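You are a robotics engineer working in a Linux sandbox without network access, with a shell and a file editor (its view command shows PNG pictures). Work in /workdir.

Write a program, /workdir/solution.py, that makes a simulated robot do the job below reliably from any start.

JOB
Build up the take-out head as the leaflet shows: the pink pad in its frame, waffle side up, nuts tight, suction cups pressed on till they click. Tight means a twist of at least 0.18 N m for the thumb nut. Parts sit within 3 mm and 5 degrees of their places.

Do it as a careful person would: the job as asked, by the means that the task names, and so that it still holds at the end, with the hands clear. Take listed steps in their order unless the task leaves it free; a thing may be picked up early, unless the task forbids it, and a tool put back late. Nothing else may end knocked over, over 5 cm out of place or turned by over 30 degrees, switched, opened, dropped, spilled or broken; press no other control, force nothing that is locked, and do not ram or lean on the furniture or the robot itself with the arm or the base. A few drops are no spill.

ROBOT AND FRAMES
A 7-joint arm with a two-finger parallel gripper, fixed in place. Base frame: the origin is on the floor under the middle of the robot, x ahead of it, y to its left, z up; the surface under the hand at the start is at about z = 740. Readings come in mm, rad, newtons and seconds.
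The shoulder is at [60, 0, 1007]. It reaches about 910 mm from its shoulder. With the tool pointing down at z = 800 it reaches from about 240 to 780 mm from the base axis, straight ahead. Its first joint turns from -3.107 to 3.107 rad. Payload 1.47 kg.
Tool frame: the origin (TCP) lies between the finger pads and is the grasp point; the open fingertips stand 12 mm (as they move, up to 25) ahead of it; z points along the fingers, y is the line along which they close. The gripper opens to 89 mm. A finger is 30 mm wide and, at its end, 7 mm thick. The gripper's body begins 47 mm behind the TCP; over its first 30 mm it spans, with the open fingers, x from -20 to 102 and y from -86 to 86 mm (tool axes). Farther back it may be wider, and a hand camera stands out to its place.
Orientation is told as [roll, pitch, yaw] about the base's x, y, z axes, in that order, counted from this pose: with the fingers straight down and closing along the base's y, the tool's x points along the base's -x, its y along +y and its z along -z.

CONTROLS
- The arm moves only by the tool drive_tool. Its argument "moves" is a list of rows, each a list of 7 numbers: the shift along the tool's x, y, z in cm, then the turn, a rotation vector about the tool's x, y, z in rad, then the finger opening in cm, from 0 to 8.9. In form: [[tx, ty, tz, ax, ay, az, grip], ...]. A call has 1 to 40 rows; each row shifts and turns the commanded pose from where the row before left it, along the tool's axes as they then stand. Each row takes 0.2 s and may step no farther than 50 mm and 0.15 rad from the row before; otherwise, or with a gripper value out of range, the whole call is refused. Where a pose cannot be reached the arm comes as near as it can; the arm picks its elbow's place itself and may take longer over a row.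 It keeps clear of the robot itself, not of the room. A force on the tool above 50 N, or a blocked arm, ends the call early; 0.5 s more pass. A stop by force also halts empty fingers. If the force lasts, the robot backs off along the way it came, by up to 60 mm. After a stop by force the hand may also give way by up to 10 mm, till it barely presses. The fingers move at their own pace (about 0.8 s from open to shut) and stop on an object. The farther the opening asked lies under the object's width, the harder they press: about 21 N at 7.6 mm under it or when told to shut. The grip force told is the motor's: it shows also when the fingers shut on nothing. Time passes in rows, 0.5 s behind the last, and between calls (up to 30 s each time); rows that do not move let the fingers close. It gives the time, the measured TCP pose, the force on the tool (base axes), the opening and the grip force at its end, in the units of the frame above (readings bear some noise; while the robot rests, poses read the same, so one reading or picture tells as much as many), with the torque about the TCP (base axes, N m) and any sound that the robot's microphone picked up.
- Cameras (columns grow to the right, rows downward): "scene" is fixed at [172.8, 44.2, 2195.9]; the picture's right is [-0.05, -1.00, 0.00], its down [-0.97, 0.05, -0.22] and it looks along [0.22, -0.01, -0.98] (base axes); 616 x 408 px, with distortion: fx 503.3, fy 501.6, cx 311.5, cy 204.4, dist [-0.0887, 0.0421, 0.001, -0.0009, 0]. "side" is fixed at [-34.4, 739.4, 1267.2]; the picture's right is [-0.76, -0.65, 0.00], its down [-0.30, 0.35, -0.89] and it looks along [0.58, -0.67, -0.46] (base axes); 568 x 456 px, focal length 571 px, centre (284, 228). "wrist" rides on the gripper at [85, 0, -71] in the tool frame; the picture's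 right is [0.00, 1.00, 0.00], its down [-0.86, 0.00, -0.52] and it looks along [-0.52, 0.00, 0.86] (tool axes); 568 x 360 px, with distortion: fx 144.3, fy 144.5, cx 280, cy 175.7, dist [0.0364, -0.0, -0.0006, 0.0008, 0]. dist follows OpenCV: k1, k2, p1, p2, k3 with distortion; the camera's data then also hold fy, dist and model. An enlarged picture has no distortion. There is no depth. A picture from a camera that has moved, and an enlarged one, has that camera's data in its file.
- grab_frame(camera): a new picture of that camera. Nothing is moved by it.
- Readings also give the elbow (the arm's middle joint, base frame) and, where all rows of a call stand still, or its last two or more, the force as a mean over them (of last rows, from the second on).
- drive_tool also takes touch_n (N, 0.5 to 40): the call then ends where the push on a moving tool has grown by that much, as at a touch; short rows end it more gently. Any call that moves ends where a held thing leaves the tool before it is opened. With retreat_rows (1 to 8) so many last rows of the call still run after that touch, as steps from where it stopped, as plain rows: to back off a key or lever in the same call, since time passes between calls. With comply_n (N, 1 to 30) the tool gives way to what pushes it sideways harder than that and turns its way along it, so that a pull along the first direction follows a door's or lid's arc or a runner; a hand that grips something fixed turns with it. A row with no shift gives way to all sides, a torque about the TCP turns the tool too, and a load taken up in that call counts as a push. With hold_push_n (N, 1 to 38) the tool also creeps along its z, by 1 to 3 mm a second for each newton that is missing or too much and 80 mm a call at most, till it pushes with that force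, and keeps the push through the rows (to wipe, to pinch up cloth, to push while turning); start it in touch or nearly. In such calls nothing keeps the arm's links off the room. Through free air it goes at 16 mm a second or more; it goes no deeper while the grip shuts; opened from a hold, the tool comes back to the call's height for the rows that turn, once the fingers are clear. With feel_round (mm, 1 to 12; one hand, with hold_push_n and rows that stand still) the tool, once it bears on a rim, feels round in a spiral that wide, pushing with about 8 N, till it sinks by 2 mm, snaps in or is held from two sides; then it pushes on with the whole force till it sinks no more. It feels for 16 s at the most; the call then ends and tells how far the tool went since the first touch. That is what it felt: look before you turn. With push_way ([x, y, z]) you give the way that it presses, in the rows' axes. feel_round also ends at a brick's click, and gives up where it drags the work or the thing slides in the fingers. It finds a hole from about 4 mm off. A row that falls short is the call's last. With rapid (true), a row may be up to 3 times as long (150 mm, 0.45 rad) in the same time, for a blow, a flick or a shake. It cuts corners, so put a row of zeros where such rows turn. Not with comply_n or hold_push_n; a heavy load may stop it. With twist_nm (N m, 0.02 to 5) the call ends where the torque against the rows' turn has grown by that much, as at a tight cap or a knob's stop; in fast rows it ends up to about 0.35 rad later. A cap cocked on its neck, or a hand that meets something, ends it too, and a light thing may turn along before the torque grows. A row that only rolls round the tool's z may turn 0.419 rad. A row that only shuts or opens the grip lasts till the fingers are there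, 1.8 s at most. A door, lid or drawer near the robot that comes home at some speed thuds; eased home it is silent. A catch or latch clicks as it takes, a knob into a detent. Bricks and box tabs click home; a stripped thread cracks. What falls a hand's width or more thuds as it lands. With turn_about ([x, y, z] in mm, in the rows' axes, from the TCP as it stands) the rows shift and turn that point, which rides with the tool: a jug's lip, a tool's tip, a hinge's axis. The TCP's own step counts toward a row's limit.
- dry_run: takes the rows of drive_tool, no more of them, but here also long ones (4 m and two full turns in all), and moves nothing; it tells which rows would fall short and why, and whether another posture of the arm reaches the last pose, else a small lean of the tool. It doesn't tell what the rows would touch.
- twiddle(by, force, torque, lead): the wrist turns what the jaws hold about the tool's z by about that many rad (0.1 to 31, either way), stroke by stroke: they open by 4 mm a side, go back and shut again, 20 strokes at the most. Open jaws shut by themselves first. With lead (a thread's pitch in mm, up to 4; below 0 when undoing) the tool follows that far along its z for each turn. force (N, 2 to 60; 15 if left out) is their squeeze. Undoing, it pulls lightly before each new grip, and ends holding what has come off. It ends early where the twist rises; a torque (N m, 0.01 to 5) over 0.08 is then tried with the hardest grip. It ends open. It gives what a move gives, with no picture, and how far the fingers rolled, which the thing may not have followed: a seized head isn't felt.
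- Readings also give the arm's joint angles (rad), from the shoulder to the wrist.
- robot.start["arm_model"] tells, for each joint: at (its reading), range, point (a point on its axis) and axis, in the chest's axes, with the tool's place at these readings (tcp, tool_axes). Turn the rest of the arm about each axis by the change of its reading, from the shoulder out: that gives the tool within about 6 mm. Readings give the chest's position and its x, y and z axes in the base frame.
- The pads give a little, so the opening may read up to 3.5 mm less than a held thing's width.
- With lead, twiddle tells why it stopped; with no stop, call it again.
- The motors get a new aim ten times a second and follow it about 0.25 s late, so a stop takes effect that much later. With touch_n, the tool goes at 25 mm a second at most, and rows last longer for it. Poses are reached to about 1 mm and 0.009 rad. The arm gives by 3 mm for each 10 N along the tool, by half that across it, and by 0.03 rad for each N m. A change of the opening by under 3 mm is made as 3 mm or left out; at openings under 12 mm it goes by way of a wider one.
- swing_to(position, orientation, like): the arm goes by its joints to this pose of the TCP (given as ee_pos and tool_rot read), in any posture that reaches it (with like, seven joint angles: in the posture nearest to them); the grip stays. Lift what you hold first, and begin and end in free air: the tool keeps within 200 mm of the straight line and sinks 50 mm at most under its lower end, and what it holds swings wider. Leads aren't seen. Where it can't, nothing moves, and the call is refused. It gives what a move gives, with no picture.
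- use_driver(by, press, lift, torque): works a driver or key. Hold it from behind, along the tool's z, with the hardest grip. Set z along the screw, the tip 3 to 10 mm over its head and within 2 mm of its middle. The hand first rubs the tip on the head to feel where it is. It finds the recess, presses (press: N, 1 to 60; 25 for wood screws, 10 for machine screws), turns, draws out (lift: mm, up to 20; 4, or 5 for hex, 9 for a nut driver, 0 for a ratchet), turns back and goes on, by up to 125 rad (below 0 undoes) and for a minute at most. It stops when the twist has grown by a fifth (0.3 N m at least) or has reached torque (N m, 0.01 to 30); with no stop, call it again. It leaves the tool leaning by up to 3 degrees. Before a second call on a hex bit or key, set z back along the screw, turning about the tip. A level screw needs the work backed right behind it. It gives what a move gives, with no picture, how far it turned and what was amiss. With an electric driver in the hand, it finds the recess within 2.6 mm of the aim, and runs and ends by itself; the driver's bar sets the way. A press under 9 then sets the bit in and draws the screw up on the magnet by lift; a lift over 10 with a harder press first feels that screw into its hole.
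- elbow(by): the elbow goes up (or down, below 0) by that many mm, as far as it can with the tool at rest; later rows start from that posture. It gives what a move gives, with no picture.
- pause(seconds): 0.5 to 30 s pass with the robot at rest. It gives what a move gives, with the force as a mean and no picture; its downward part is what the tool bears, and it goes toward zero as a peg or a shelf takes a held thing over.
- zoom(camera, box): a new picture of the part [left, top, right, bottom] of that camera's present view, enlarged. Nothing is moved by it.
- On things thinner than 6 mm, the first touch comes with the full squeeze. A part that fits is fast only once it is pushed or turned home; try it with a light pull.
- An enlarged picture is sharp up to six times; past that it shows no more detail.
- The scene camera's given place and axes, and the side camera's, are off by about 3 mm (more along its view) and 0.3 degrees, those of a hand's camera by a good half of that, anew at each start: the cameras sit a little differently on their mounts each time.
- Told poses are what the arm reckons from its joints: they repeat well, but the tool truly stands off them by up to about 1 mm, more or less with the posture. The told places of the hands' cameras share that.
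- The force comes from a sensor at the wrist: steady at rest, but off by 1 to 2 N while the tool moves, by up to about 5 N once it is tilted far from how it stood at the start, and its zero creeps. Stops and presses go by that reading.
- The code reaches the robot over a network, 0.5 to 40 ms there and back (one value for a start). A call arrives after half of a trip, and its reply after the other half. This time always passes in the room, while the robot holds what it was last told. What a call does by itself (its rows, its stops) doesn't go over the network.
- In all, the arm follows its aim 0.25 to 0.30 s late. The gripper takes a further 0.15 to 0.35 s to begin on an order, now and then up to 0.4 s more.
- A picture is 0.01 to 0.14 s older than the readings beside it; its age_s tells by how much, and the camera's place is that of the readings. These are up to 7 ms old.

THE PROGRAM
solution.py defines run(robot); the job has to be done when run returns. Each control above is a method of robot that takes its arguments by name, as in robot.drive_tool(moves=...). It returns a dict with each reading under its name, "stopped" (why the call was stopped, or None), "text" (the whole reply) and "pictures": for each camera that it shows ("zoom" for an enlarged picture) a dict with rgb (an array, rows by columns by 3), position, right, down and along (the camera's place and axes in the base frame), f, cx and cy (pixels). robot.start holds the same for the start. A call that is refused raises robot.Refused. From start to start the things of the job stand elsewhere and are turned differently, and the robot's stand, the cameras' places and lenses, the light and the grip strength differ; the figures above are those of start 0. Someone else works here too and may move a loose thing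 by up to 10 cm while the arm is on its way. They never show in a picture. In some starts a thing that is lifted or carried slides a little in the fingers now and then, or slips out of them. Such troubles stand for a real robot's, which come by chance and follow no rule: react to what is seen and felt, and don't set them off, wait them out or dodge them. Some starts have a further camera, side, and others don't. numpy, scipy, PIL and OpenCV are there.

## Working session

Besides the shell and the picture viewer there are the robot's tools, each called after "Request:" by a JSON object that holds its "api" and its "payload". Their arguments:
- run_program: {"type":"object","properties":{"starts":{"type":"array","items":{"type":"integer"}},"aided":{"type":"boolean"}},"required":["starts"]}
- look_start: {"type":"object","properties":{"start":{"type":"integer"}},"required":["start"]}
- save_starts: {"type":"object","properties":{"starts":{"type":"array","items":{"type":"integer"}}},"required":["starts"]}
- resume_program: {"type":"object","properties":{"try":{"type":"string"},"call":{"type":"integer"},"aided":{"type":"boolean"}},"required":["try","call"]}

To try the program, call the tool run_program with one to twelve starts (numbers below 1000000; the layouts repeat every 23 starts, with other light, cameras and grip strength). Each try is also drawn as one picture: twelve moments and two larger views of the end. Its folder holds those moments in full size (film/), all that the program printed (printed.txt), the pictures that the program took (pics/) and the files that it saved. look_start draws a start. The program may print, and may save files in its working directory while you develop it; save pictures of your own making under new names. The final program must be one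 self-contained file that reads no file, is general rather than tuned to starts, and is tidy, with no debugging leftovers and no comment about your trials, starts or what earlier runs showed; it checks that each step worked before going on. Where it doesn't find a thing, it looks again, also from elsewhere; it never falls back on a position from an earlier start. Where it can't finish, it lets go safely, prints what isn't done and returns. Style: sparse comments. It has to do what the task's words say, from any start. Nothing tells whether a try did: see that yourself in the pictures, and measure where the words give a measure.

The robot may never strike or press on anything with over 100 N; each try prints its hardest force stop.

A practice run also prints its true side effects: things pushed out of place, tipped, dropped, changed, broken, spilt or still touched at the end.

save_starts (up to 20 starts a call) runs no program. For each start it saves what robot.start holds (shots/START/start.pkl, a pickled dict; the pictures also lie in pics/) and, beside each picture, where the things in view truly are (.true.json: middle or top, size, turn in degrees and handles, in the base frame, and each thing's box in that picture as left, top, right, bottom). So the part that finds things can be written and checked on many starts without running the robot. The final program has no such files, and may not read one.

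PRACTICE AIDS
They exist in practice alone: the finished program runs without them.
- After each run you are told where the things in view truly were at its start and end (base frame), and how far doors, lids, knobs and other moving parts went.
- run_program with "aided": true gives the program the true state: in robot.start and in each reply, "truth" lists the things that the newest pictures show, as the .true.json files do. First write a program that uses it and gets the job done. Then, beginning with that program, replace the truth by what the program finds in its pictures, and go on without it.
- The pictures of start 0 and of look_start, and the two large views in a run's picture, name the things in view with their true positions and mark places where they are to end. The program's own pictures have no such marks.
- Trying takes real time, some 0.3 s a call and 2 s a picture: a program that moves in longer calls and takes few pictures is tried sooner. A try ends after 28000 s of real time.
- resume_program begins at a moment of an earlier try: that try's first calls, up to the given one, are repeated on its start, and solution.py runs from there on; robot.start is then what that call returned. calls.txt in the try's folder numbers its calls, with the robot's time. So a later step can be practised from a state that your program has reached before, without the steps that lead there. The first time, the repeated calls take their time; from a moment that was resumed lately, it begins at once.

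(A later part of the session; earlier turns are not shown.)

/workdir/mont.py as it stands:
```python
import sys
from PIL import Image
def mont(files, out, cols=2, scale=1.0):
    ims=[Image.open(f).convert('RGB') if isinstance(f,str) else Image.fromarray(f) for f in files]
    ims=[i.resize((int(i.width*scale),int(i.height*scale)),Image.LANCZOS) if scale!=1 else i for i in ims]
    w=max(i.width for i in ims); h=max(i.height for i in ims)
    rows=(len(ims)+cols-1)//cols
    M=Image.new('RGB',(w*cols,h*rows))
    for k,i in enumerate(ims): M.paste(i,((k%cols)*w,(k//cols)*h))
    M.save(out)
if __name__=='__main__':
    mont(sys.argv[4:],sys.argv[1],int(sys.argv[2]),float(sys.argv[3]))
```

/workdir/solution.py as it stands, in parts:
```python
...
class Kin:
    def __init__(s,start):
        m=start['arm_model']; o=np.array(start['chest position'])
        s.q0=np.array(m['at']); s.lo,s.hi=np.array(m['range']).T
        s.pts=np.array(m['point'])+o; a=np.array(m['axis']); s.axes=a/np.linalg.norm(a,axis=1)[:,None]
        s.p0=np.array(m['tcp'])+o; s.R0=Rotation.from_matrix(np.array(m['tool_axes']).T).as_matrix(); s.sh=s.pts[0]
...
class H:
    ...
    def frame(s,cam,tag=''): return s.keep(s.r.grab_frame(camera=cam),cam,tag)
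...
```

View /workdir/tmp/a.png

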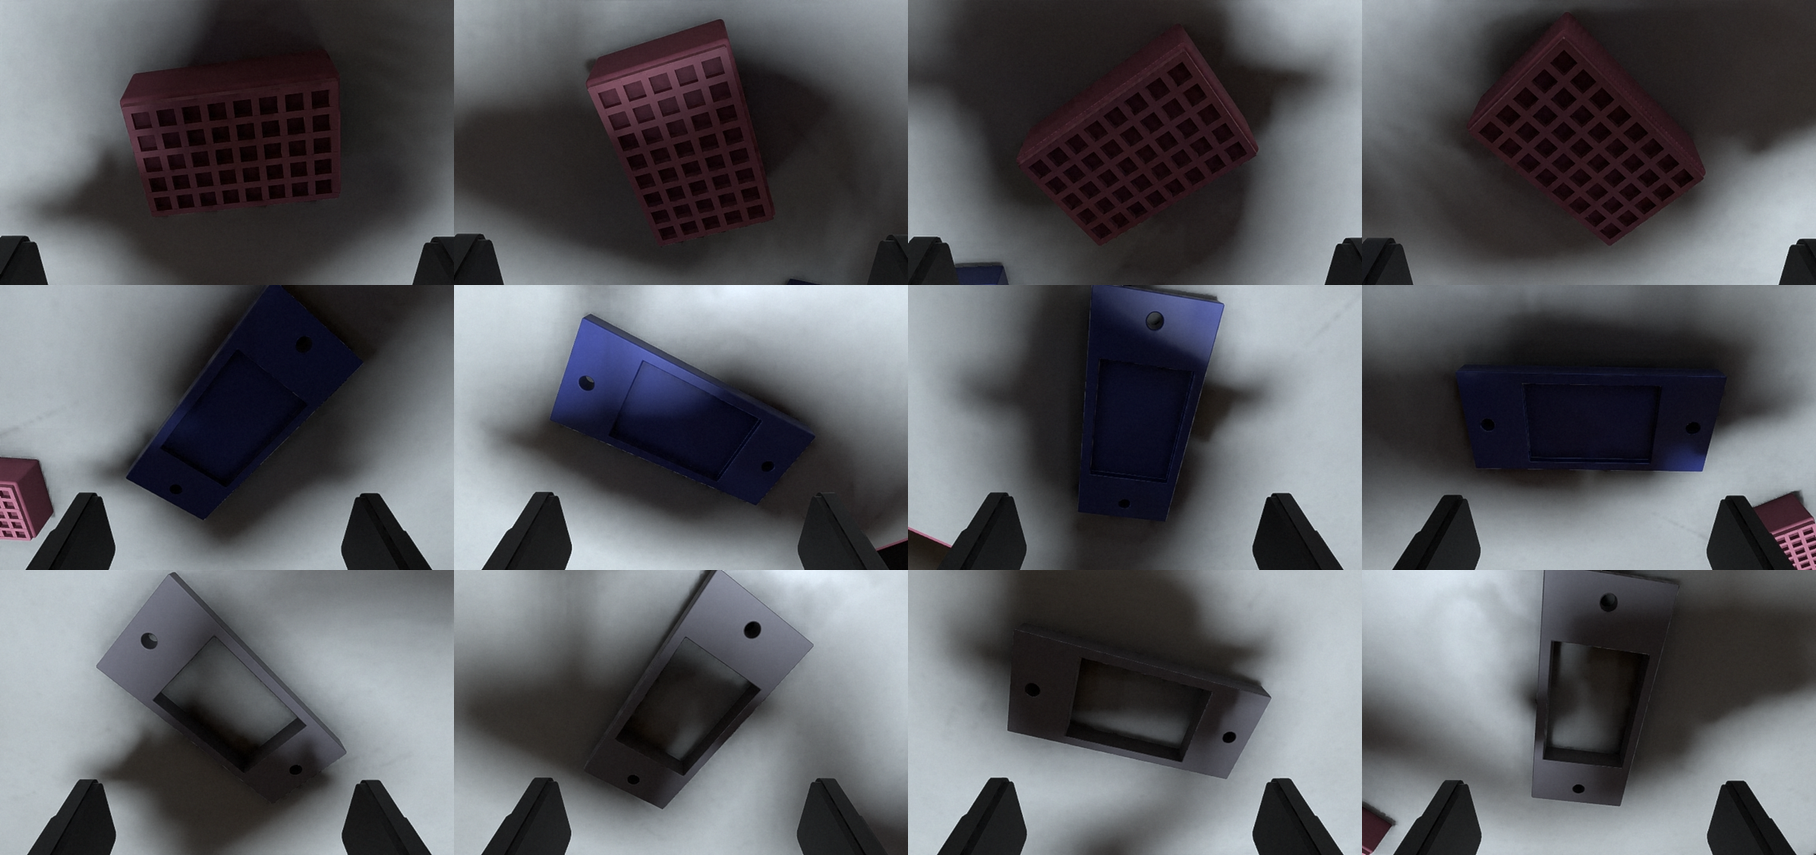

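View /workdir/tmp/b.png

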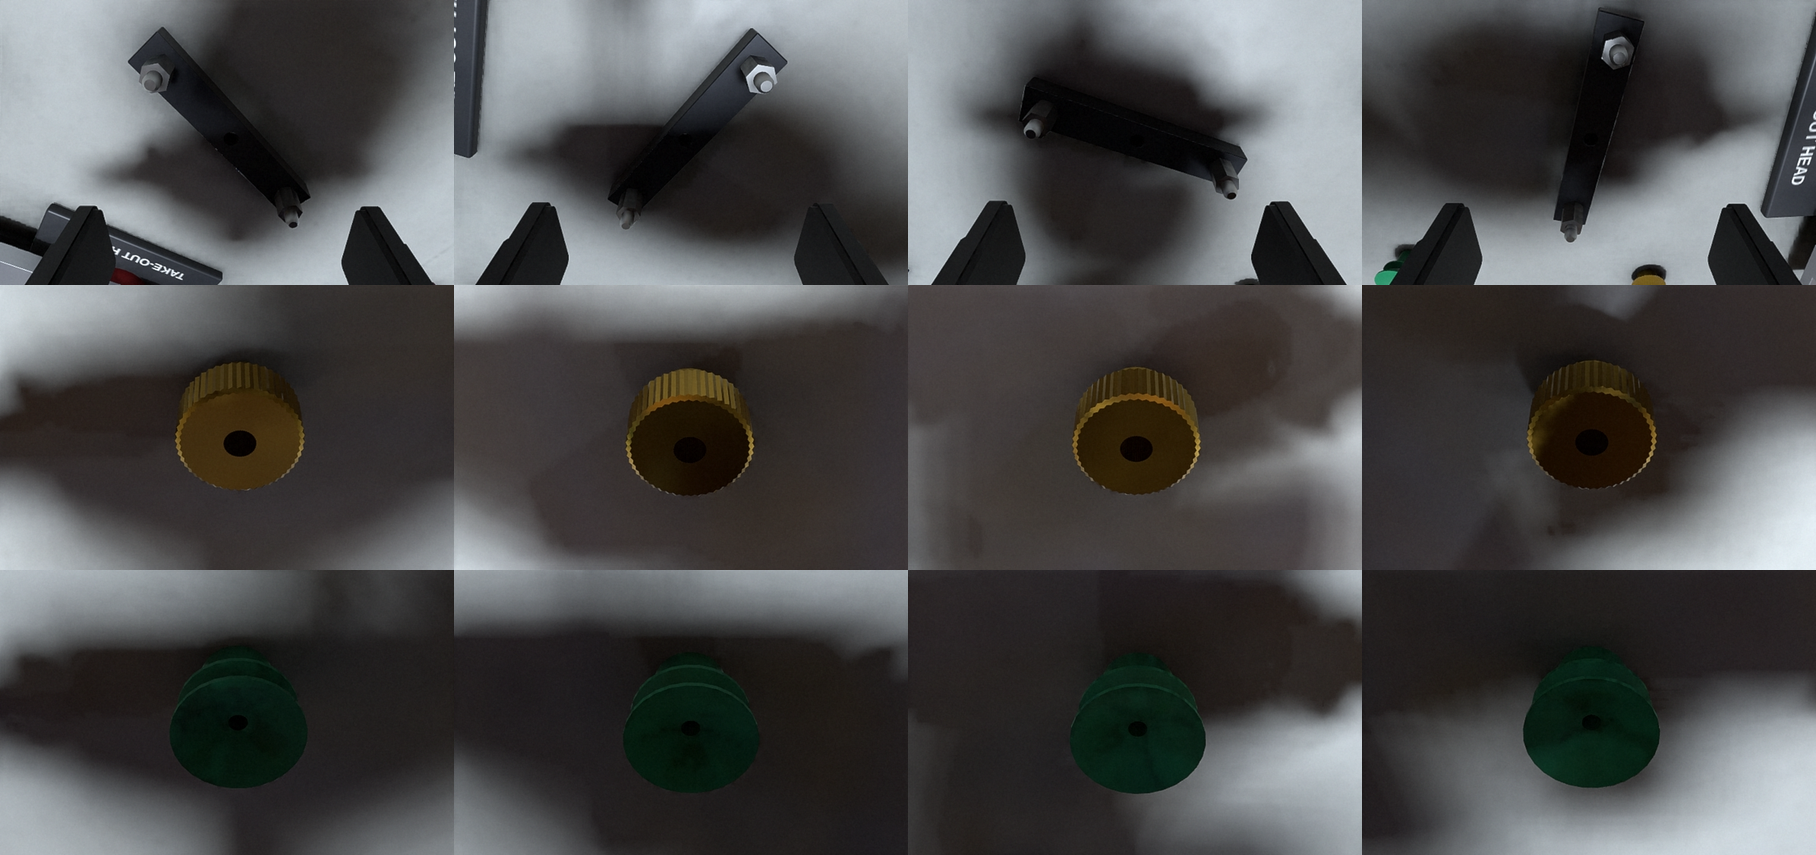

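```bash
cd /workdir
mkdir -p src; cat > src/a_geom.py <<'EOF'
"""Builds up the take-out head: plate, pad, frame, two nuts, two arms, two nuts, four cups.

Lengths are in mm and angles in rad. Poses are 4 x 4 matrices in the robot's base frame.
"""
import itertools
import math

import cv2
import numpy as np
from scipy import ndimage
from scipy.spatial.transform import Rotation

PI = math.pi
UP = np.array([0.0, 0.0, 1.0])
DOWN = np.diag([-1.0, 1.0, -1.0])


class Trouble(Exception):
    """A step did not work out."""


# ---------------------------------------------------------------- geometry

def rot(vector):
    return cv2.Rodrigues(np.asarray(vector, float))[0]


def rotvec(matrix):
    return Rotation.from_matrix(matrix).as_rotvec()


def wrap(angle, period=2 * PI):
    return (angle + period / 2) % period - period / 2


def norm(vector):
    return float(np.linalg.norm(vector))


def pose(place=(0, 0, 0), turn=np.eye(3)):
    result = np.eye(4)
    result[:3, :3], result[:3, 3] = turn, place
    return result


def flat(x=0.0, y=0.0, z=0.0, yaw=0.0):
    return pose((x, y, z), rot(UP * yaw))


def inverse(at):
    return pose(-at[:3, :3].T @ at[:3, 3], at[:3, :3].T)


def apply(at, points):
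    return np.asarray(points, float) @ at[:3, :3].T + at[:3, 3]


def yaw_of(at):
    return math.atan2(at[1, 0], at[0, 0])


def lean_of(at):
    return math.acos(np.clip(at[2, 2], -1, 1))


def shifted(at, shift):
    return pose(at[:3, 3] + shift, at[:3, :3])


def nudged(at, change, axes=np.eye(3)):
    """The pose after a shift and a turn about its own origin, both along the given axes."""
    return pose(at[:3, 3] + axes @ change[:3], rot(axes @ change[3:]) @ at[:3, :3])


class Shape:
    """A thing as points on its edges, to match with pictures, and as convex solids."""

    def __init__(self, step=2.0):
        self.step = step
        self.points, self.tangents = np.zeros((0, 3)), np.zeros((0, 3))
        self.solids, self.posts = [], []

    def add(self, points, tangents):
        self.points = np.vstack([self.points, points])
        self.tangents = np.vstack([self.tangents, np.broadcast_to(tangents, points.shape)])
        return self

    def line(self, start, end):
        start, way = np.array(start, float), np.subtract(end, start)
        count = max(1, round(norm(way) / self.step))
        return self.add(start + np.outer((np.arange(count) + 0.5) / count, way), way / norm(way))

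    def outline(self, length, width, z, x=0.0, y=0.0):
        corners = [(x + i * length / 2, y + j * width / 2, z) for i, j in ((1, 1), (-1, 1), (-1, -1), (1, -1))]
        for k in range(4):
            self.line(corners[k - 1], corners[k])
        return self

    def circle(self, radius, z, x=0.0, y=0.0):
        angles = np.linspace(0, 2 * PI, max(20, round(2 * PI * radius / self.step)), endpoint=False)
        c, s = np.cos(angles), np.sin(angles)
        return self.add(np.c_[x + radius * c, y + radius * s, 0 * c + z], np.c_[-s, c, 0 * c])

    def block(self, length, width, low, high, x=0.0, y=0.0):
        limits = [x + length / 2, y + width / 2, high, length / 2 - x, width / 2 - y, -low]
        self.solids.append((np.vstack([np.eye(3), -np.eye(3)]), np.array(limits)))
        return self

    def box(self, length, width, low, high, x=0.0, y=0.0):
        for i, j in itertools.product((-0.5, 0.5), repeat=2):
            self.line((x + i * length, y + j * width, low), (x + i * length, y + j * width, high))
        self.outline(length, width, low, x, y).outline(length, width, high, x, y)
        return self.block(length, width, low, high, x, y)

    def drum(self, radius, low, high, x=0.0, y=0.0):
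        angles = np.arange(16) * PI / 8
        sides = np.c_[np.cos(angles), np.sin(angles), 0 * angles]
        limits = np.r_[sides @ (x, y, 0) + radius * math.cos(PI / 16), high, -low]
        self.solids.append((np.vstack([sides, UP, -UP]), limits))
        return self

    def post(self, radius, low, high, x=0.0, y=0.0):
        self.posts.append((radius, low, high, x, y))
        return self.drum(radius, low, high, x, y)

    def edges(self, eye):
        """The edge points and their directions, with the posts' outlines as seen from eye."""
        seen = Shape(self.step).add(self.points, self.tangents)
        for radius, low, high, x, y in self.posts:
            away = math.hypot(eye[0] - x, eye[1] - y)
            if away > 2 * radius:
                for side in (-1, 1):
                    angle = math.atan2(eye[1] - y, eye[0] - x) + side * math.acos(radius / away)
                    foot = (x + radius * math.cos(angle), y + radius * math.sin(angle))
                    seen.line((*foot, low), (*foot, high))
        return seen.points, seen.tangents

    def placed(self, at):
        """The solids with the thing at this pose."""
        turned = [(sides @ at[:3, :3].T, limits) for sides, limits in self.solids]
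        return [(sides, limits + sides @ at[:3, 3]) for sides, limits in turned]


def hidden(points, eye, solids):
    """Which of the points have one of the solids between them and the eye."""
    result = np.zeros(len(points), bool)
    for sides, limits in solids:
        room, rate = limits - 0.15 - points @ sides.T, (eye - points) @ sides.T
        share = room / np.where(np.abs(rate) < 1e-9, 1e-9, rate)
        enter = np.where(rate < 0, share, 0).max(axis=1)
        result |= enter < np.minimum(np.where(rate >= 0, share, 1).min(axis=1), 1)
    return result


def clearance(points, solids):
    """The least distance of the points from the solids; below zero inside."""
    return min(((points @ sides.T - limits).max(axis=1).min() for sides, limits in solids), default=1e3)

EOF
cat > src/c_fit.py <<'EOF'

# ---------------------------------------------------------------- fitting shapes to pictures

class View:
    """An enlarged picture with its camera; fix is the camera's true pose in its told one."""

    def __init__(self, picture, fix=np.eye(4)):
        self.rgb = picture["rgb"]
        self.image = cv2.GaussianBlur(self.rgb.astype(np.float32), (0, 0), 0.7)
        axes = np.array([picture["right"], picture["down"], picture["along"]]).T
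        self.told = pose(picture["position"], Rotation.from_matrix(axes).as_matrix())
        self.at = self.told @ fix
        self.focal, self.centre = picture["f"], np.array([picture["cx"], picture["cy"]]) - 0.5
        self.size = np.array(self.rgb.shape[1::-1])

    def pixels(self, points):
        """Pixels of points that are given in the camera's axes."""
        return self.focal * points[..., :2] / np.maximum(points[..., 2:], 1.0) + self.centre

    def project(self, points):
        return self.pixels(apply(inverse(self.at), points))

    def inside(self, pixels, margin=3):
        return ((pixels >= margin) & (pixels <= self.size - 1 - margin)).all(axis=-1)

    def sample(self, pixels):
        pixels = pixels.astype(np.float32)
        return cv2.remap(self.image, pixels[..., 0], pixels[..., 1], cv2.INTER_LINEAR,
                         borderMode=cv2.BORDER_REPLICATE)


class Trace:
    """How sharply a picture changes across each visible edge point of a shape."""

    def __init__(self, view, shape, relative, covers, reach):
        eye = inverse(relative)[:3, 3]
        points, tangents = shape.edges(eye)
        pixels = view.pixels(apply(relative, points))
        along = view.pixels(apply(relative, points + 0.1 * tangents)) - pixels
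        keep = view.inside(pixels) & ~hidden(points, eye, shape.solids)
        self.possible = int((~hidden(points, eye, shape.solids)).sum())
        keep &= ~hidden(apply(view.at @ relative, points), view.at[:3, 3], covers)
        self.view, self.points, self.pixels, self.reach = view, points[keep], pixels[keep], reach
        along = along[keep] / np.maximum(np.linalg.norm(along[keep], axis=1, keepdims=True), 1e-9)
        self.normals = along[:, ::-1] * (1, -1)
        self.strength = np.zeros((len(self.points), 2 * reach + 1))
        if len(self.points):
            grid = self.pixels[:, None] + np.arange(-reach - 7, reach + 8)[:, None] * self.normals[:, None]
            level = sum(view.sample(grid + k * along[:, None]) for k in (-2, -1, 0, 1, 2)) / 5
            slope = np.gradient(level, axis=1)
            slope -= ndimage.median_filter(slope, (1, 11, 1))
            light = ndimage.uniform_filter1d(level.mean(axis=2), 9, axis=1)
            self.slope = np.sqrt((slope ** 2).mean(axis=2))[:, 7:-7]
            self.strength = self.slope / (0.45 + 0.008 * light[:, 7:-7])

    def offsets(self, relative):
        """How far each edge point moves across its edge with the shape at another pose."""
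        return ((self.view.pixels(apply(relative, self.points)) - self.pixels) * self.normals).sum(axis=1)

    def peaks(self):
        """For each point the offset of the nearest clear edge in the picture, and its weight."""
        if not len(self.points):
            return np.zeros(0), np.zeros(0)
        left, middle, right = self.slope[:, :-2], self.slope[:, 1:-1], self.slope[:, 2:]
        steps = np.arange(1 - self.reach, self.reach)
        worth = np.where((middle >= left) & (middle > right), self.strength[:, 1:-1], 0)
        best = (np.rint(0 * steps) + np.sqrt(worth) * np.exp(-0.5 * (steps / (0.6 * self.reach)) ** 2)).argmax(axis=1)
        rows = np.arange(len(best))
        left, middle, right, worth = (a[rows, best] for a in (left, middle, right, worth))
        fine = 0.5 * (left - right) / np.minimum(left - 2 * middle + right, -1e-6)
        return steps[best] + np.clip(fine, -0.5, 0.5), worth ** 2 / (worth ** 2 + 1.5)


def jacobian(trace, relative_of, values, scales):
    here = trace.offsets(relative_of(values))
    steps = np.diag(1e-3 * scales)
    return np.array([trace.offsets(relative_of(values + step)) - here for step in steps]).T * 1e3


def scan(view, shape, relative_of, values, spans, covers=()):
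    """Tries a grid of values within the spans and gives those at which most edges match."""
    values, spans = np.array(values, float), np.array(spans, float)
    for _ in range(4):
        trace = Trace(view, shape, relative_of(values), covers, 1)
        if len(trace.points) < 8:
            break
        moves = jacobian(trace, relative_of, values, spans)
        sway = np.percentile(np.abs(moves), 90, axis=0)
        cell = 1.0
        while np.prod(2 * np.ceil(sway / cell) + 1) > 12000:
            cell *= 1.15
        counts = np.ceil(sway / cell).astype(int)
        grid = np.array(list(itertools.product(*[np.arange(-n, n + 1) / max(n, 1) for n in counts])))
        reach = int(min(np.abs(moves).sum(axis=1).max(), 150)) + 2
        trace = Trace(view, shape, relative_of(values), covers, reach)
        worth = trace.strength ** 2 / (trace.strength ** 2 + 4)
        worth = ndimage.gaussian_filter1d(worth, 0.5 * cell, axis=1).astype(np.float32)
        rows = np.arange(0, len(worth), 1 + len(worth) // 400)
        columns = np.clip(np.rint(grid @ moves[rows].T) + reach, 0, 2 * reach).astype(np.int32)
        values = values + spans * grid[worth[rows, columns].sum(axis=1).argmax()]
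        if cell == 1.0 and sway.max() < 8:
            break
        spans = spans * np.minimum(1, np.maximum(2.5 * cell, 0.25 * sway) / np.maximum(sway, 1e-6))
    return values


def refine(sights, shape, values, priors, sigmas):
    """Fits the values to the edges in sights of (view, relative_of, covers).

    Gives the values, the share of edge points that match and the share of them that is in view.
    """
    values, sigmas = np.array(values, float), np.array(sigmas, float)
    for reach, slack in ((6, 3.0), (4, 2.0), (3, 1.2), (3, 0.8), (3, 0.8)):
        normal, pull = np.eye(len(values)), (priors - values) / sigmas
        matched = seen = possible = 0
        for view, relative_of, covers in sights:
            trace = Trace(view, shape, relative_of(values), covers, reach)
            offsets, weights = trace.peaks()
            moves = jacobian(trace, relative_of, values, sigmas)
            matched += ((weights > 0.5) & (np.abs(offsets) < 1.3)).sum()
            seen, possible = seen + len(offsets), possible + trace.possible
            weights = 0.3 * weights / (1 + (offsets / slack) ** 2) ** 2
            normal += moves.T @ (moves * weights[:, None])
            pull += moves.T @ (weights * offsets)
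        values = values + sigmas * np.linalg.solve(normal, pull)
    return values, matched / max(seen, 1), seen / max(possible, 1)


def fit(view, shape, guess, spans, sigmas, covers=(), axes=np.eye(3)):
    """The pose near guess at which the shape matches the view, the match and the share in view.

    Spans and sigmas are for shifts along the axes and turns about them.
    """
    to_camera, zero = inverse(view.at), np.zeros(6)

    def relative_of(change):
        return to_camera @ nudged(guess, change, axes)

    change = scan(view, shape, relative_of, zero, spans, covers)
    change, match, share = refine([(view, relative_of, covers)], shape, change, zero, np.maximum(sigmas, 1e-5))
    return nudged(guess, change, axes), match, share

EOF
cat > dev.py <<'EOF'
import pickle, glob
from mont import mont
for f in sorted(glob.glob('/workdir/src/[a-y]_*.py')): exec(open(f).read())
def overlay(view, items, gamma=.55, scale=2, crop=False):
    img=((view.rgb/255.)**gamma*255).astype(np.uint8); img=cv2.resize(img,None,fx=scale,fy=scale,interpolation=cv2.INTER_CUBIC); allp=[]
    for shape,at,covers in items:
        t=Trace(view,shape,inverse(view.at)@at,covers,3); o,w=t.peaks()
        for p,oo,ww in zip(t.pixels,o,w):
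            q=((p+.5)*scale-.5)*8
            cv2.circle(img,(int(q[0]),int(q[1])),8,(0,255,0) if ww>.5 and abs(oo)<1.3 else (255,0,0),-1,cv2.LINE_AA,3); allp.append(q/8)
    if crop and allp:
        a=np.array(allp); lo=np.maximum(a.min(0)-25,0).astype(int); hi=(a.max(0)+25).astype(int); img=img[lo[1]:hi[1],lo[0]:hi[0]]
    return np.ascontiguousarray(img)
EOF
python3 - <<'EOF'
exec(open('dev.py').read())
L=pickle.load(open('runs/005_start0/log.pkl','rb'))
V=[View(p) for t,r,p in L if t=='base']
def tri(obs):
    A=np.zeros((3,3));b=np.zeros(3)
    for v,u in obs:
        d=v.at[:3,:3]@np.r_[(np.array(u)-v.centre)/v.focal,1]; d/=norm(d); M=np.eye(3)-np.outer(d,d); A+=M;b+=M@v.at[:3,3]
    return np.linalg.solve(A,b).round(1)
mont([((v.rgb/255.)**.7*255).astype(np.uint8) for v in V],'tmp/a.png',3,1)
# side-camera + wrist measurements by hand
S=pickle.load(open('runs/003_start0/log.pkl','rb')); W=[View(p) for t,r,p in S]
print('outer stud tip',tri([(W[1],(257,209)),(W[2],(19,209)),(W[0],(71,199))]),'foot',tri([(W[1],(261,142)),(W[2],(57,141))]))
print('inner tip',tri([(W[1],(540,260)),(W[2],(280,260))]),'foot',tri([(W[1],(491,150)),(W[2],(282,149))]))
print('inner tip2',tri([(W[3],(309,258)),(W[4],(49,257))]),'foot',tri([(W[3],(305,147)),(W[4],(97,148))]))
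print('corner',tri([(W[1],(306,38)),(W[2],(82,37))]),tri([(W[1],(304,243)),(W[2],(112,242))]),tri([(W[3],(507,41)),(W[4],(283,42))]))
print('end',tri([(W[1],(169,43)),(W[0],(40,129))]),tri([(W[4],(419,41)),(W[0],(539,129))]))
EOF
```

```text
outer stud tip [619.  -84.7 795.6] foot [618.2 -84.3 769. ]
inner tip [618.8 -29.9 813.1] foot [617.6 -29.6 773.7]
inner tip2 [618.2  76.1 813.4] foot [617.5  76.4 773.5]
corner [590.7 -73.9 770.5] [645.9 -73.5 773.1] [591.5 120.7 771.2]
end [ 591.8 -104.4  770.5] [591.  150.7 772.1]
```

View /workdir/tmp/a.png

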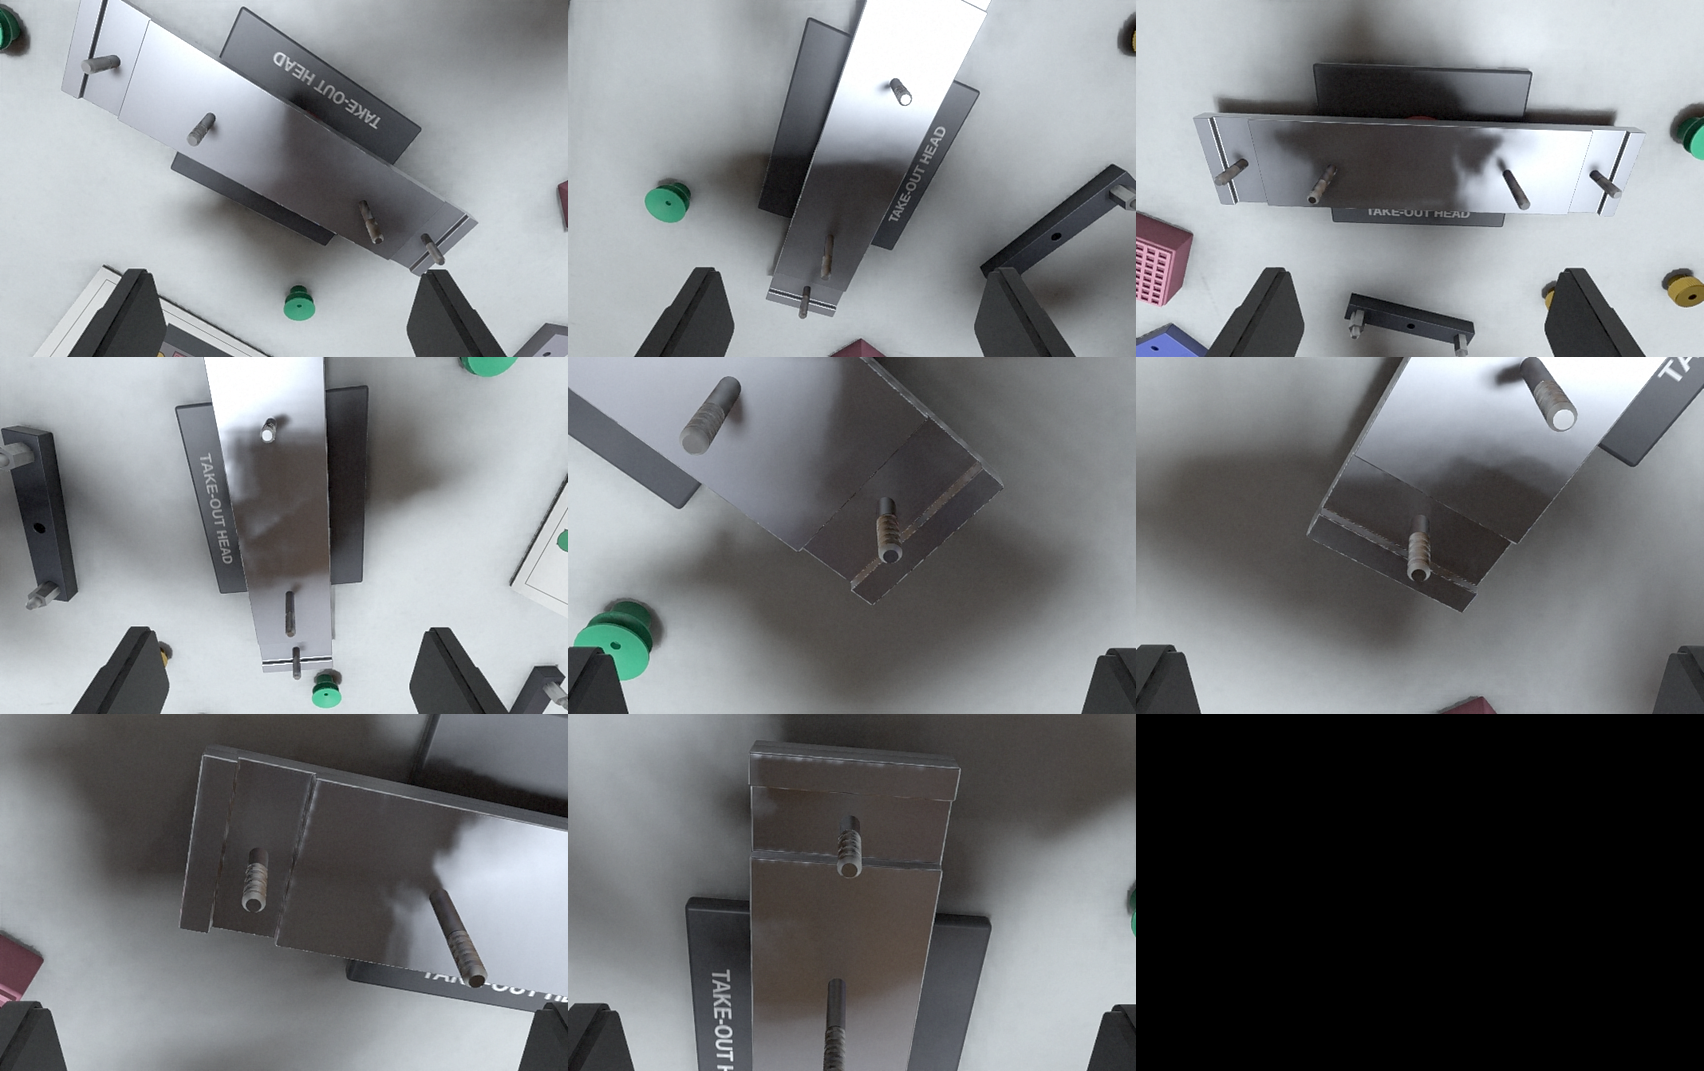

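```bash
cd /workdir; cat > ba.py <<'EOF'
exec(open('dev.py').read())
L=pickle.load(open('runs/005_start0/log.pkl','rb'))+[(('base' if i<6 else 'x'),r,p) for i,(t,r,p) in enumerate(pickle.load(open('runs/003_start0/log.pkl','rb')))]
def base(d):
    s=Shape(3.1); top,bot,gz=d['top'],d['bot'],d['gz']; W=d['W']; g0,g1,E=d['g0'],d['g1'],d['E']
    s.outline(2*g0,W,top).outline(2*E,W,bot).block(2*E,W,bot,gz).block(2*g0,W,bot,top)
    s.outline(d['fl'],d['fw'],d['fz']).block(d['fl'],d['fw'],0,d['fz'])
    for i in (-1,1):
        s.outline(E-g1,W,top,i*(E+g1)/2).block(E-g1,W,bot,top,i*(E+g1)/2).outline(g1-g0,W,gz,i*(g0+g1)/2)
        s.step=1.6
        s.post(d['r'],top,d['t1']-1,i*d['s1']).post(d['r'],gz,d['t2']-1,i*d['s2']).circle(d['rt'],d['t1'],i*d['s1']).circle(d['rt'],d['t2'],i*d['s2'])
        s.step=3.1
    return s
def plate(d):
    s=Shape(2.1).box(d['L'],d['W'],0,d['H']).outline(d['pl'],d['pw'],d['H'])
    for i in (-1,1): s.circle(d['r'],d['H'],i*d['s'])
    return s
def pad(d):
    s=Shape(2.1).outline(d['L'],d['W'],d['sh']).outline(d['L'],d['W'],d['lo']).outline(d['tl'],d['tw'],d['H']).block(d['L'],d['W'],d['lo'],d['sh']).block(d['tl'],d['tw'],0,d['H'])
    for i in range(8):
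        for j in range(5): s.outline(d['cx'],d['cy'],d['H'],(i-3.5)*d['px'],(j-2)*d['py'])
    return s
def arm(d):
    s=Shape(2.1).box(d['L'],d['W'],0,d['H']).circle(d['r'],d['H'])
    for i in (-1,1):
        s.drum(7,d['H'],d['hz'],i*d['s']).post(d['nr'],d['hz'],d['nz']-1.5,i*d['s']).circle(d['tr'],d['nz'],i*d['s'])
        c=[(i*d['s']+d['hr']*math.cos(k*PI/3+HEX),d['hr']*math.sin(k*PI/3+HEX),d['hz']) for k in range(6)]
        for k in range(6): s.line(c[k-1],c[k])
    return s
HEX=PI/6
def nut(d): return Shape(1.1).post(d['R'],d['lo'],d['H']-1).circle(d['R'],d['H']-.8).circle(d['R'],d['lo']).circle(d['r'],d['H'])
def cup(d): return Shape(1.1).circle(d['R'],d['H']).drum(d['R'],d['H']-.6,d['H']).circle(d['r'],d['hz']*0+d['H']+0) if 0 else Shape(1.1).circle(d['R'],d['H']).drum(d['R'],d['H']-.6,d['H']).circle(d['br'],d['bz']).drum(d['br'],d['bz']-1,d['bz']).post(d['nr'],0,8).circle(d['nr'],0)
M={'base':(base,dict(top=32.5,bot=22.5,gz=29,W=56,g0=97.3,g1=118.2,E=127.6,fl=120,fw=100,fz=8,r=3,rt=2,t1=73,t2=55.5,s1=53,s2=107.7),[619,23,740,PI/2]),
'plate':(plate,dict(L=128,W=56,H=12,pl=67.2,pw=45.2,r=3.6,s=53),[369,247,740,math.radians(30)]),
'frame':(plate,dict(L=128,W=56,H=14,pl=67.2,pw=45.2,r=3.6,s=53),[651,389,740,math.radians(108)]),
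'pad':(pad,dict(L=66,W=44,sh=22.5,lo=1.5,tl=63,tw=41,H=26,cx=5,cy=5,px=7.6,py=7.7),[527,234,740,math.radians(-27)]),
'arm':(arm,dict(L=120,W=20,H=14,r=3.6,s=50,hz=30,hr=7.5,nr=3.3,nz=38,tr=2),[459,24,740,math.radians(73)]),
'nut':(nut,dict(R=13,lo=8,H=19,r=3.2),[510,-208,740,0]),
'cup':(cup,dict(R=13.5,H=21.5,br=12,bz=13,nr=7.5),[320,-74,740,0])}
def fixof(c): return pose(c[:3],rot(c[3:]*1e-2))
def run_ba(names,cam,freecam,its=(8,6,4,3,3,3,3,3)):
    keys=[('cam',i) for i in range(6)]
    val=list(cam); sig=[3 if freecam else 1e-4]*3+[.3 if freecam else 1e-5]*3
    for n in names:
        f,d,p=M[n]
        for k in d: keys.append((n,k)); val.append(d[k]); sig.append(1.5)
        for i in range(4): keys.append((n,i)); val.append(p[i]); sig.append([3,3,.3,.05][i])
    views=[(t,View(p)) for t,r,p in L if t in names]
    for j in range(len(views)):
        for i in range(3): keys.append((j,i)); val.append(0); sig.append(.15)
    val=np.array(val,float); v0=val.copy(); sig=np.array(sig); ix={k:i for i,k in enumerate(keys)}
    def parts(x,n,j,v):
        f,d,p=M[n]; s=f({k:x[ix[n,k]] for k in d}); at=flat(*[x[ix[n,i]] for i in range(4)])
        return s,inverse(shifted(v.told,[x[ix[j,i]] for i in range(3)])@fixof(x[:6]))@at
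    for reach in its:
        N=np.eye(len(val)); b=(v0-val)/sig
        for j,(n,v) in enumerate(views):
            s,rel=parts(val,n,j,v); t=Trace(v,s,rel,(),reach); o,w=t.peaks(); w=.3*w/(1+(o/(reach/3))**2)**2
            eye=inverse(rel)[:3,3]; P=s.edges(eye)[0]; keep=v.inside(v.pixels(apply(rel,P)))&~hidden(P,eye,s.solids)
            J=np.zeros((len(o),len(val)))
            for i,k in enumerate(keys):
                if k[0] in('cam',n,j):
                    x=val.copy(); x[i]+=1e-4*sig[i]; s2,r2=parts(x,n,j,v) if (k[0]==n and isinstance(k[1],str)) else (s,parts(x,n,j,v)[1])
                    P2=s2.edges(eye)[0]
                    if len(P2)==len(P): J[:,i]=((v.pixels(apply(r2,P2[keep]))-t.pixels)*t.normals).sum(1)*1e4
            N+=J.T@(J*w[:,None]); b+=J.T@(w*o)
        val=val+sig*np.linalg.solve(N,b)
    print('cam',val[:6].round(2))
    ims=[]
    for n in names:
        print(n,{k[1]:round(float(val[i]),3 if k[1]==3 else 2) for i,k in enumerate(keys) if k[0]==n})
        print('   off',np.array([[val[ix[j,i]] for i in range(3)] for j,(m,v) in enumerate(views) if m==n]).round(1).tolist())
    for j,(n,v) in enumerate(views):
        s,rel=parts(val,n,j,v); ims.append((n,overlay(v,[(s,v.at@rel,())],crop=True)))
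    return val[:6],ims
if __name__=='__main__':
    V=[View(p) for t,r,p in L if t=='base']; s=base(M['base'][1]); at=flat(*M['base'][2])
    for v in V:
        a,m,sh=fit(v,s,at,[6,6,0,0,0,.03],[5,5,2,0,0,.05]); print(a[:3,3].round(1),round(yaw_of(a),3),round(m,2),round(sh,2),end='; ')
    cam,ims=run_ba(['base'],np.zeros(6),True,(12,12,8,8,6,4,3,3,3,3))
    mont([i for n,i in ims][4:12:2],'tmp/a.png',2,.8); pickle.dump(cam,open('tmp/cam.pkl','wb'))
EOF
time python3 ba.py
```

```text
[617.8  22.6 739.7] 1.57 0.77 0.97; [618.4  20.8 738.7] 1.568 0.77 0.78; [620.9  20.4 739.7] 1.57 0.72 1.0; [621.2  22.8 739.7] 1.569 0.74 0.75; [617.1  22.  739.2] 1.566 0.68 0.36; [618.4  20.4 739.1] 1.567 0.77 0.36; [620.4  20.5 739.4] 1.567 0.74 0.49; [620.8  23.5 740.4] 1.571 0.7 0.49; [618.1  23.5 739.6] 1.57 0.76 1.0; [618.8  23.4 740. ] 1.569 0.73 0.42; [619.   23.1 739.7] 1.567 0.79 0.43; [618.4  23.2 740.2] 1.57 0.75 0.39; [618.6  22.9 739.7] 1.572 0.75 0.43; [619.1  21.6 741.1] 1.567 0.73 0.91; cam [-1.11  0.52  0.99 -0.21 -0.09 -0.33]
base {'top': 32.27, 'bot': 21.44, 'gz': 28.58, 'W': 55.61, 'g0': 96.89, 'g1': 118.27, 'E': 127.62, 'fl': 128.1, 'fw': 107.91, 'fz': 8.76, 'r': 2.89, 'rt': 1.91, 't1': 72.86, 't2': 56.75, 's1': 52.89, 's2': 107.66, 0: 619.72, 1: 21.93, 2: 740.01, 3: 1.572}
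   off [[0.2, -0.1, 0.2], [0.2, 0.1, 0.0], [0.1, 0.1, 0.0], [0.0, -0.0, -0.0], [0.2, -0.1, 0.1], [0.1, 0.0, 0.0], [-0.0, -0.1, -0.0], [-0.1, -0.1, -0.1], [0.3, -0.1, 0.3], [0.1, -0.0, -0.0], [-0.1, 0.1, -0.1], [-0.1, -0.1, -0.1], [-0.0, -0.1, -0.0], [-0.8, 0.4, -0.5]]
real	0m13.629s
user	0m25.212s
sys	0m0.207s
```

View /workdir/tmp/a.png

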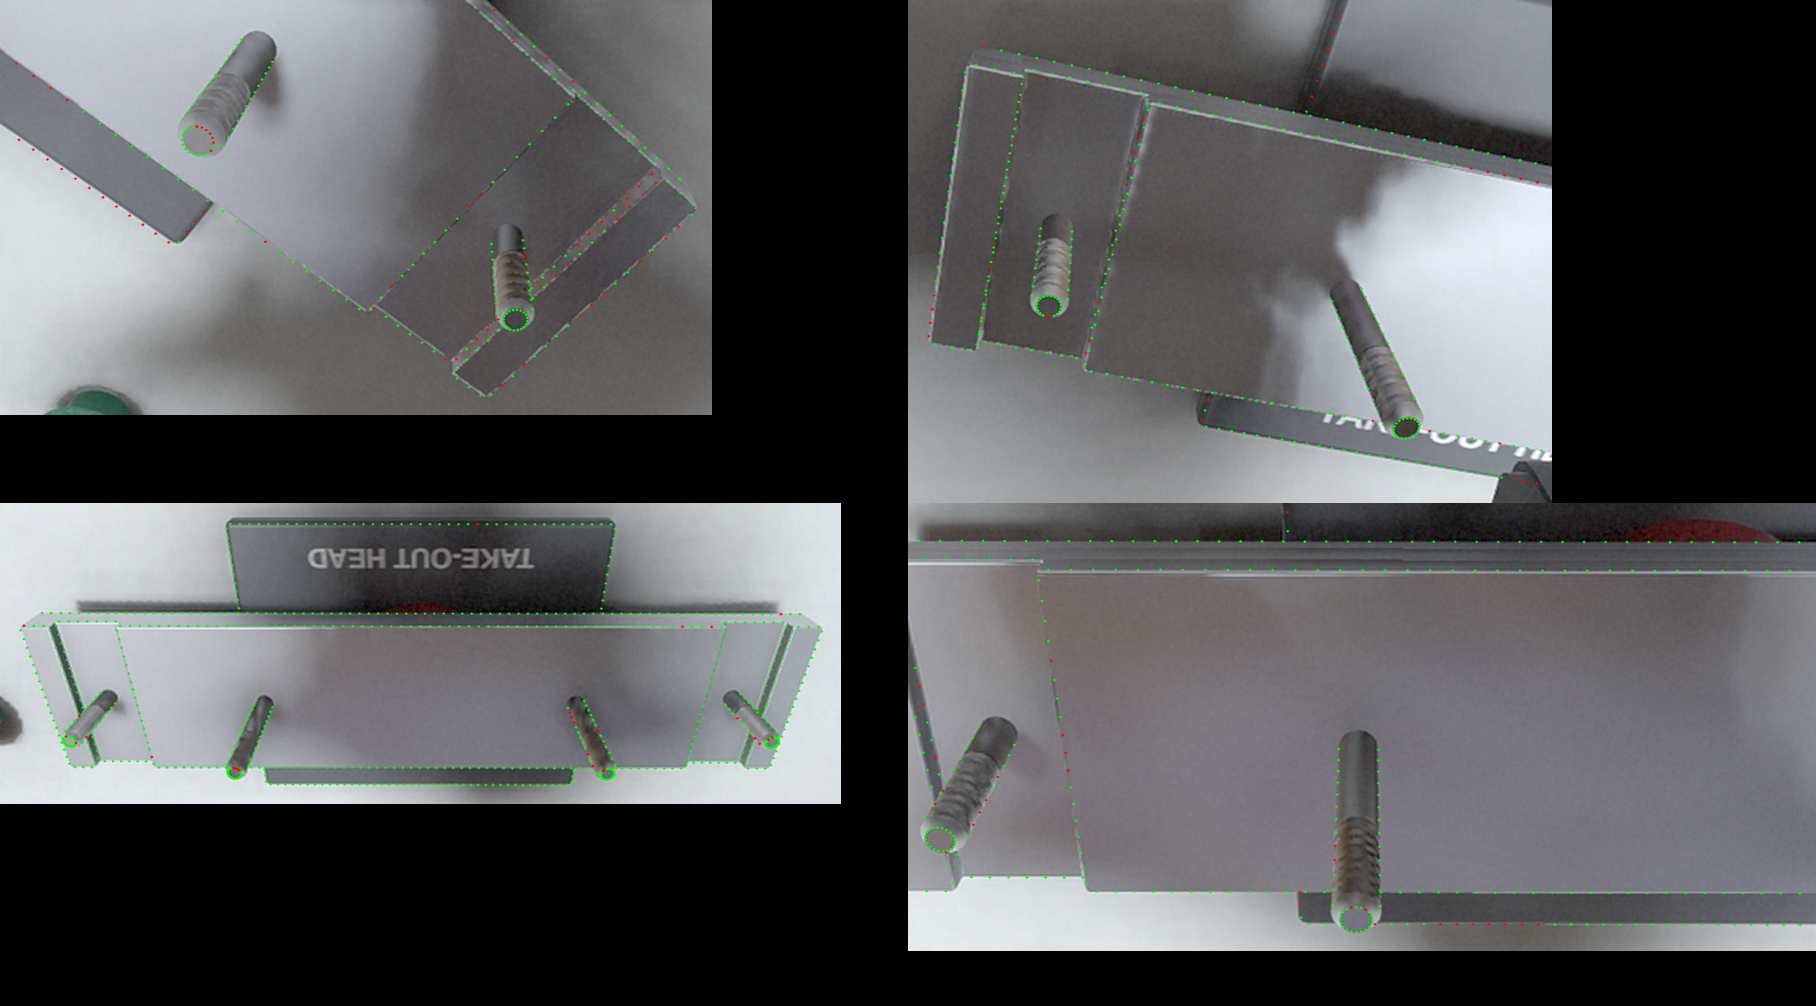

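```bash
cd /workdir; cat > ba2.py <<'EOF'
__name__='x'
exec(open('ba.py').read())
L.pop(-8)
M['base']=(base,dict(top=32.3,bot=21.6,gz=28.6,W=56,g0=97.3,g1=118.7,E=128,fl=129,fw=109,fz=9,r=3,rt=2,t1=73,t2=57,s1=53,s2=108),[619.7,21.9,740,PI/2])
cam=pickle.load(open('tmp/cam.pkl','rb'))
for n in list(M)[1:]:
    f,d,p=M[n]; R=[]
    for t,r,pic in L:
        if t==n:
            sp=0 if n in('nut','cup') else .04
            a,m,sh=fit(View(pic,fixof(cam)),f(d),flat(*p),[4,4,0,0,0,sp],[5,5,.1,0,0,sp]); R.append([*a[:3,3],p[3]+wrap(yaw_of(a)-p[3])]); print(n,a[:3,3].round(1),round(yaw_of(a),3),round(m,2),end='; ')
    M[n]=(f,d,list(np.median(R,0))); print()
cam,ims=run_ba(list(M),cam,True,(10,10,8,8,6,4,3,3,3,3))
pickle.dump(cam,open('tmp/cam.pkl','wb'))
sel=[[i for m,i in ims if m==n][k] for n in list(M)[1:] for k in (1,2)]
sel=[cv2.resize(i,None,fx=min(460/i.shape[1],400/i.shape[0]),fy=min(460/i.shape[1],400/i.shape[0]),interpolation=cv2.INTER_AREA) for i in sel]
mont(sel,'tmp/a.png',4,1)
EOF
time python3 ba2.py | grep -v off
```

```text
plate [368.8 248.1 739.9] 0.526 0.91; plate [368.8 248.4 739.9] 0.526 0.85; plate [368.6 247.7 739.9] 0.528 0.82; plate [369.1 247.9 739.9] 0.533 0.83; 
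frame [651.  390.5 739.9] 1.88 0.86; frame [650.7 390.5 739.9] 1.881 0.85; frame [650.6 390.6 739.9] 1.879 0.8; frame [650.8 390.8 740. ] 1.88 0.92; 
pad [525.9 235.2 740. ] -0.467 0.86; pad [525.6 235.4 740. ] -0.467 0.86; pad [525.9 234.8 740. ] -0.466 0.82; pad [526.3 235.1 740.1] -0.466 0.84; 
arm [459.1  25.6 740. ] 1.275 0.73; arm [458.5  25.2 740. ] 1.277 0.74; arm [458.4  24.5 740. ] 1.276 0.72; arm [458.9  24.4 740. ] 1.282 0.69; 
nut [ 510.3 -205.7  740. ] 0.0 0.53; nut [ 510.4 -205.3  740. ] 0.0 0.73; nut [ 510.1 -205.9  740. ] 0.0 0.74; nut [ 510.4 -206.4  740. ] -0.0 0.74; 
cup [319.2 -72.5 740. ] -0.0 0.73; cup [319.7 -72.5 740. ] 0.0 0.8; cup [319.7 -72.2 740. ] 0.0 0.73; cup [319.9 -72.4 740. ] -0.0 0.69; 
cam [-1.15  0.65  0.37 -0.23 -0.12 -0.32]
base {'top': 32.46, 'bot': 21.67, 'gz': 28.72, 'W': 55.78, 'g0': 96.92, 'g1': 118.44, 'E': 127.75, 'fl': 129.27, 'fw': 109.5, 'fz': 7.85, 'r': 2.9, 'rt': 1.91, 't1': 73.18, 't2': 57.07, 's1': 52.87, 's2': 107.75, 0: 619.63, 1: 21.91, 2: 739.98, 3: 1.572}
plate {'L': 127.68, 'W': 55.19, 'H': 12.33, 'pl': 67.08, 'pw': 45.02, 'r': 3.54, 's': 52.86, 0: 368.84, 1: 247.95, 2: 739.86, 3: 0.526}
frame {'L': 127.97, 'W': 55.28, 'H': 14.35, 'pl': 67.4, 'pw': 45.86, 'r': 3.61, 's': 53.05, 0: 650.61, 1: 390.51, 2: 739.8, 3: 1.881}
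pad {'L': 65.73, 'W': 44.06, 'sh': 22.93, 'lo': 2.15, 'tl': 63.46, 'tw': 41.46, 'H': 26.56, 'cx': 5.29, 'cy': 5.5, 'px': 7.64, 'py': 7.84, 0: 526.01, 1: 235.16, 2: 740.1, 3: -0.467}
arm {'L': 119.33, 'W': 19.37, 'H': 14.54, 'r': 3.68, 's': 48.21, 'hz': 30.23, 'hr': 6.58, 'nr': 3.44, 'nz': 38.27, 'tr': 2.04, 0: 458.74, 1: 25.08, 2: 740.0, 3: 1.278}
nut {'R': 12.87, 'lo': 9.21, 'H': 19.42, 'r': 3.27, 0: 510.36, 1: -205.86, 2: 740.05, 3: 0.0}
cup {'R': 13.48, 'H': 21.76, 'br': 12.47, 'bz': 12.69, 'nr': 7.84, 0: 319.79, 1: -72.34, 2: 740.08, 3: -0.0}
real	0m26.741s
user	0m46.696s
sys	0m0.304s
```

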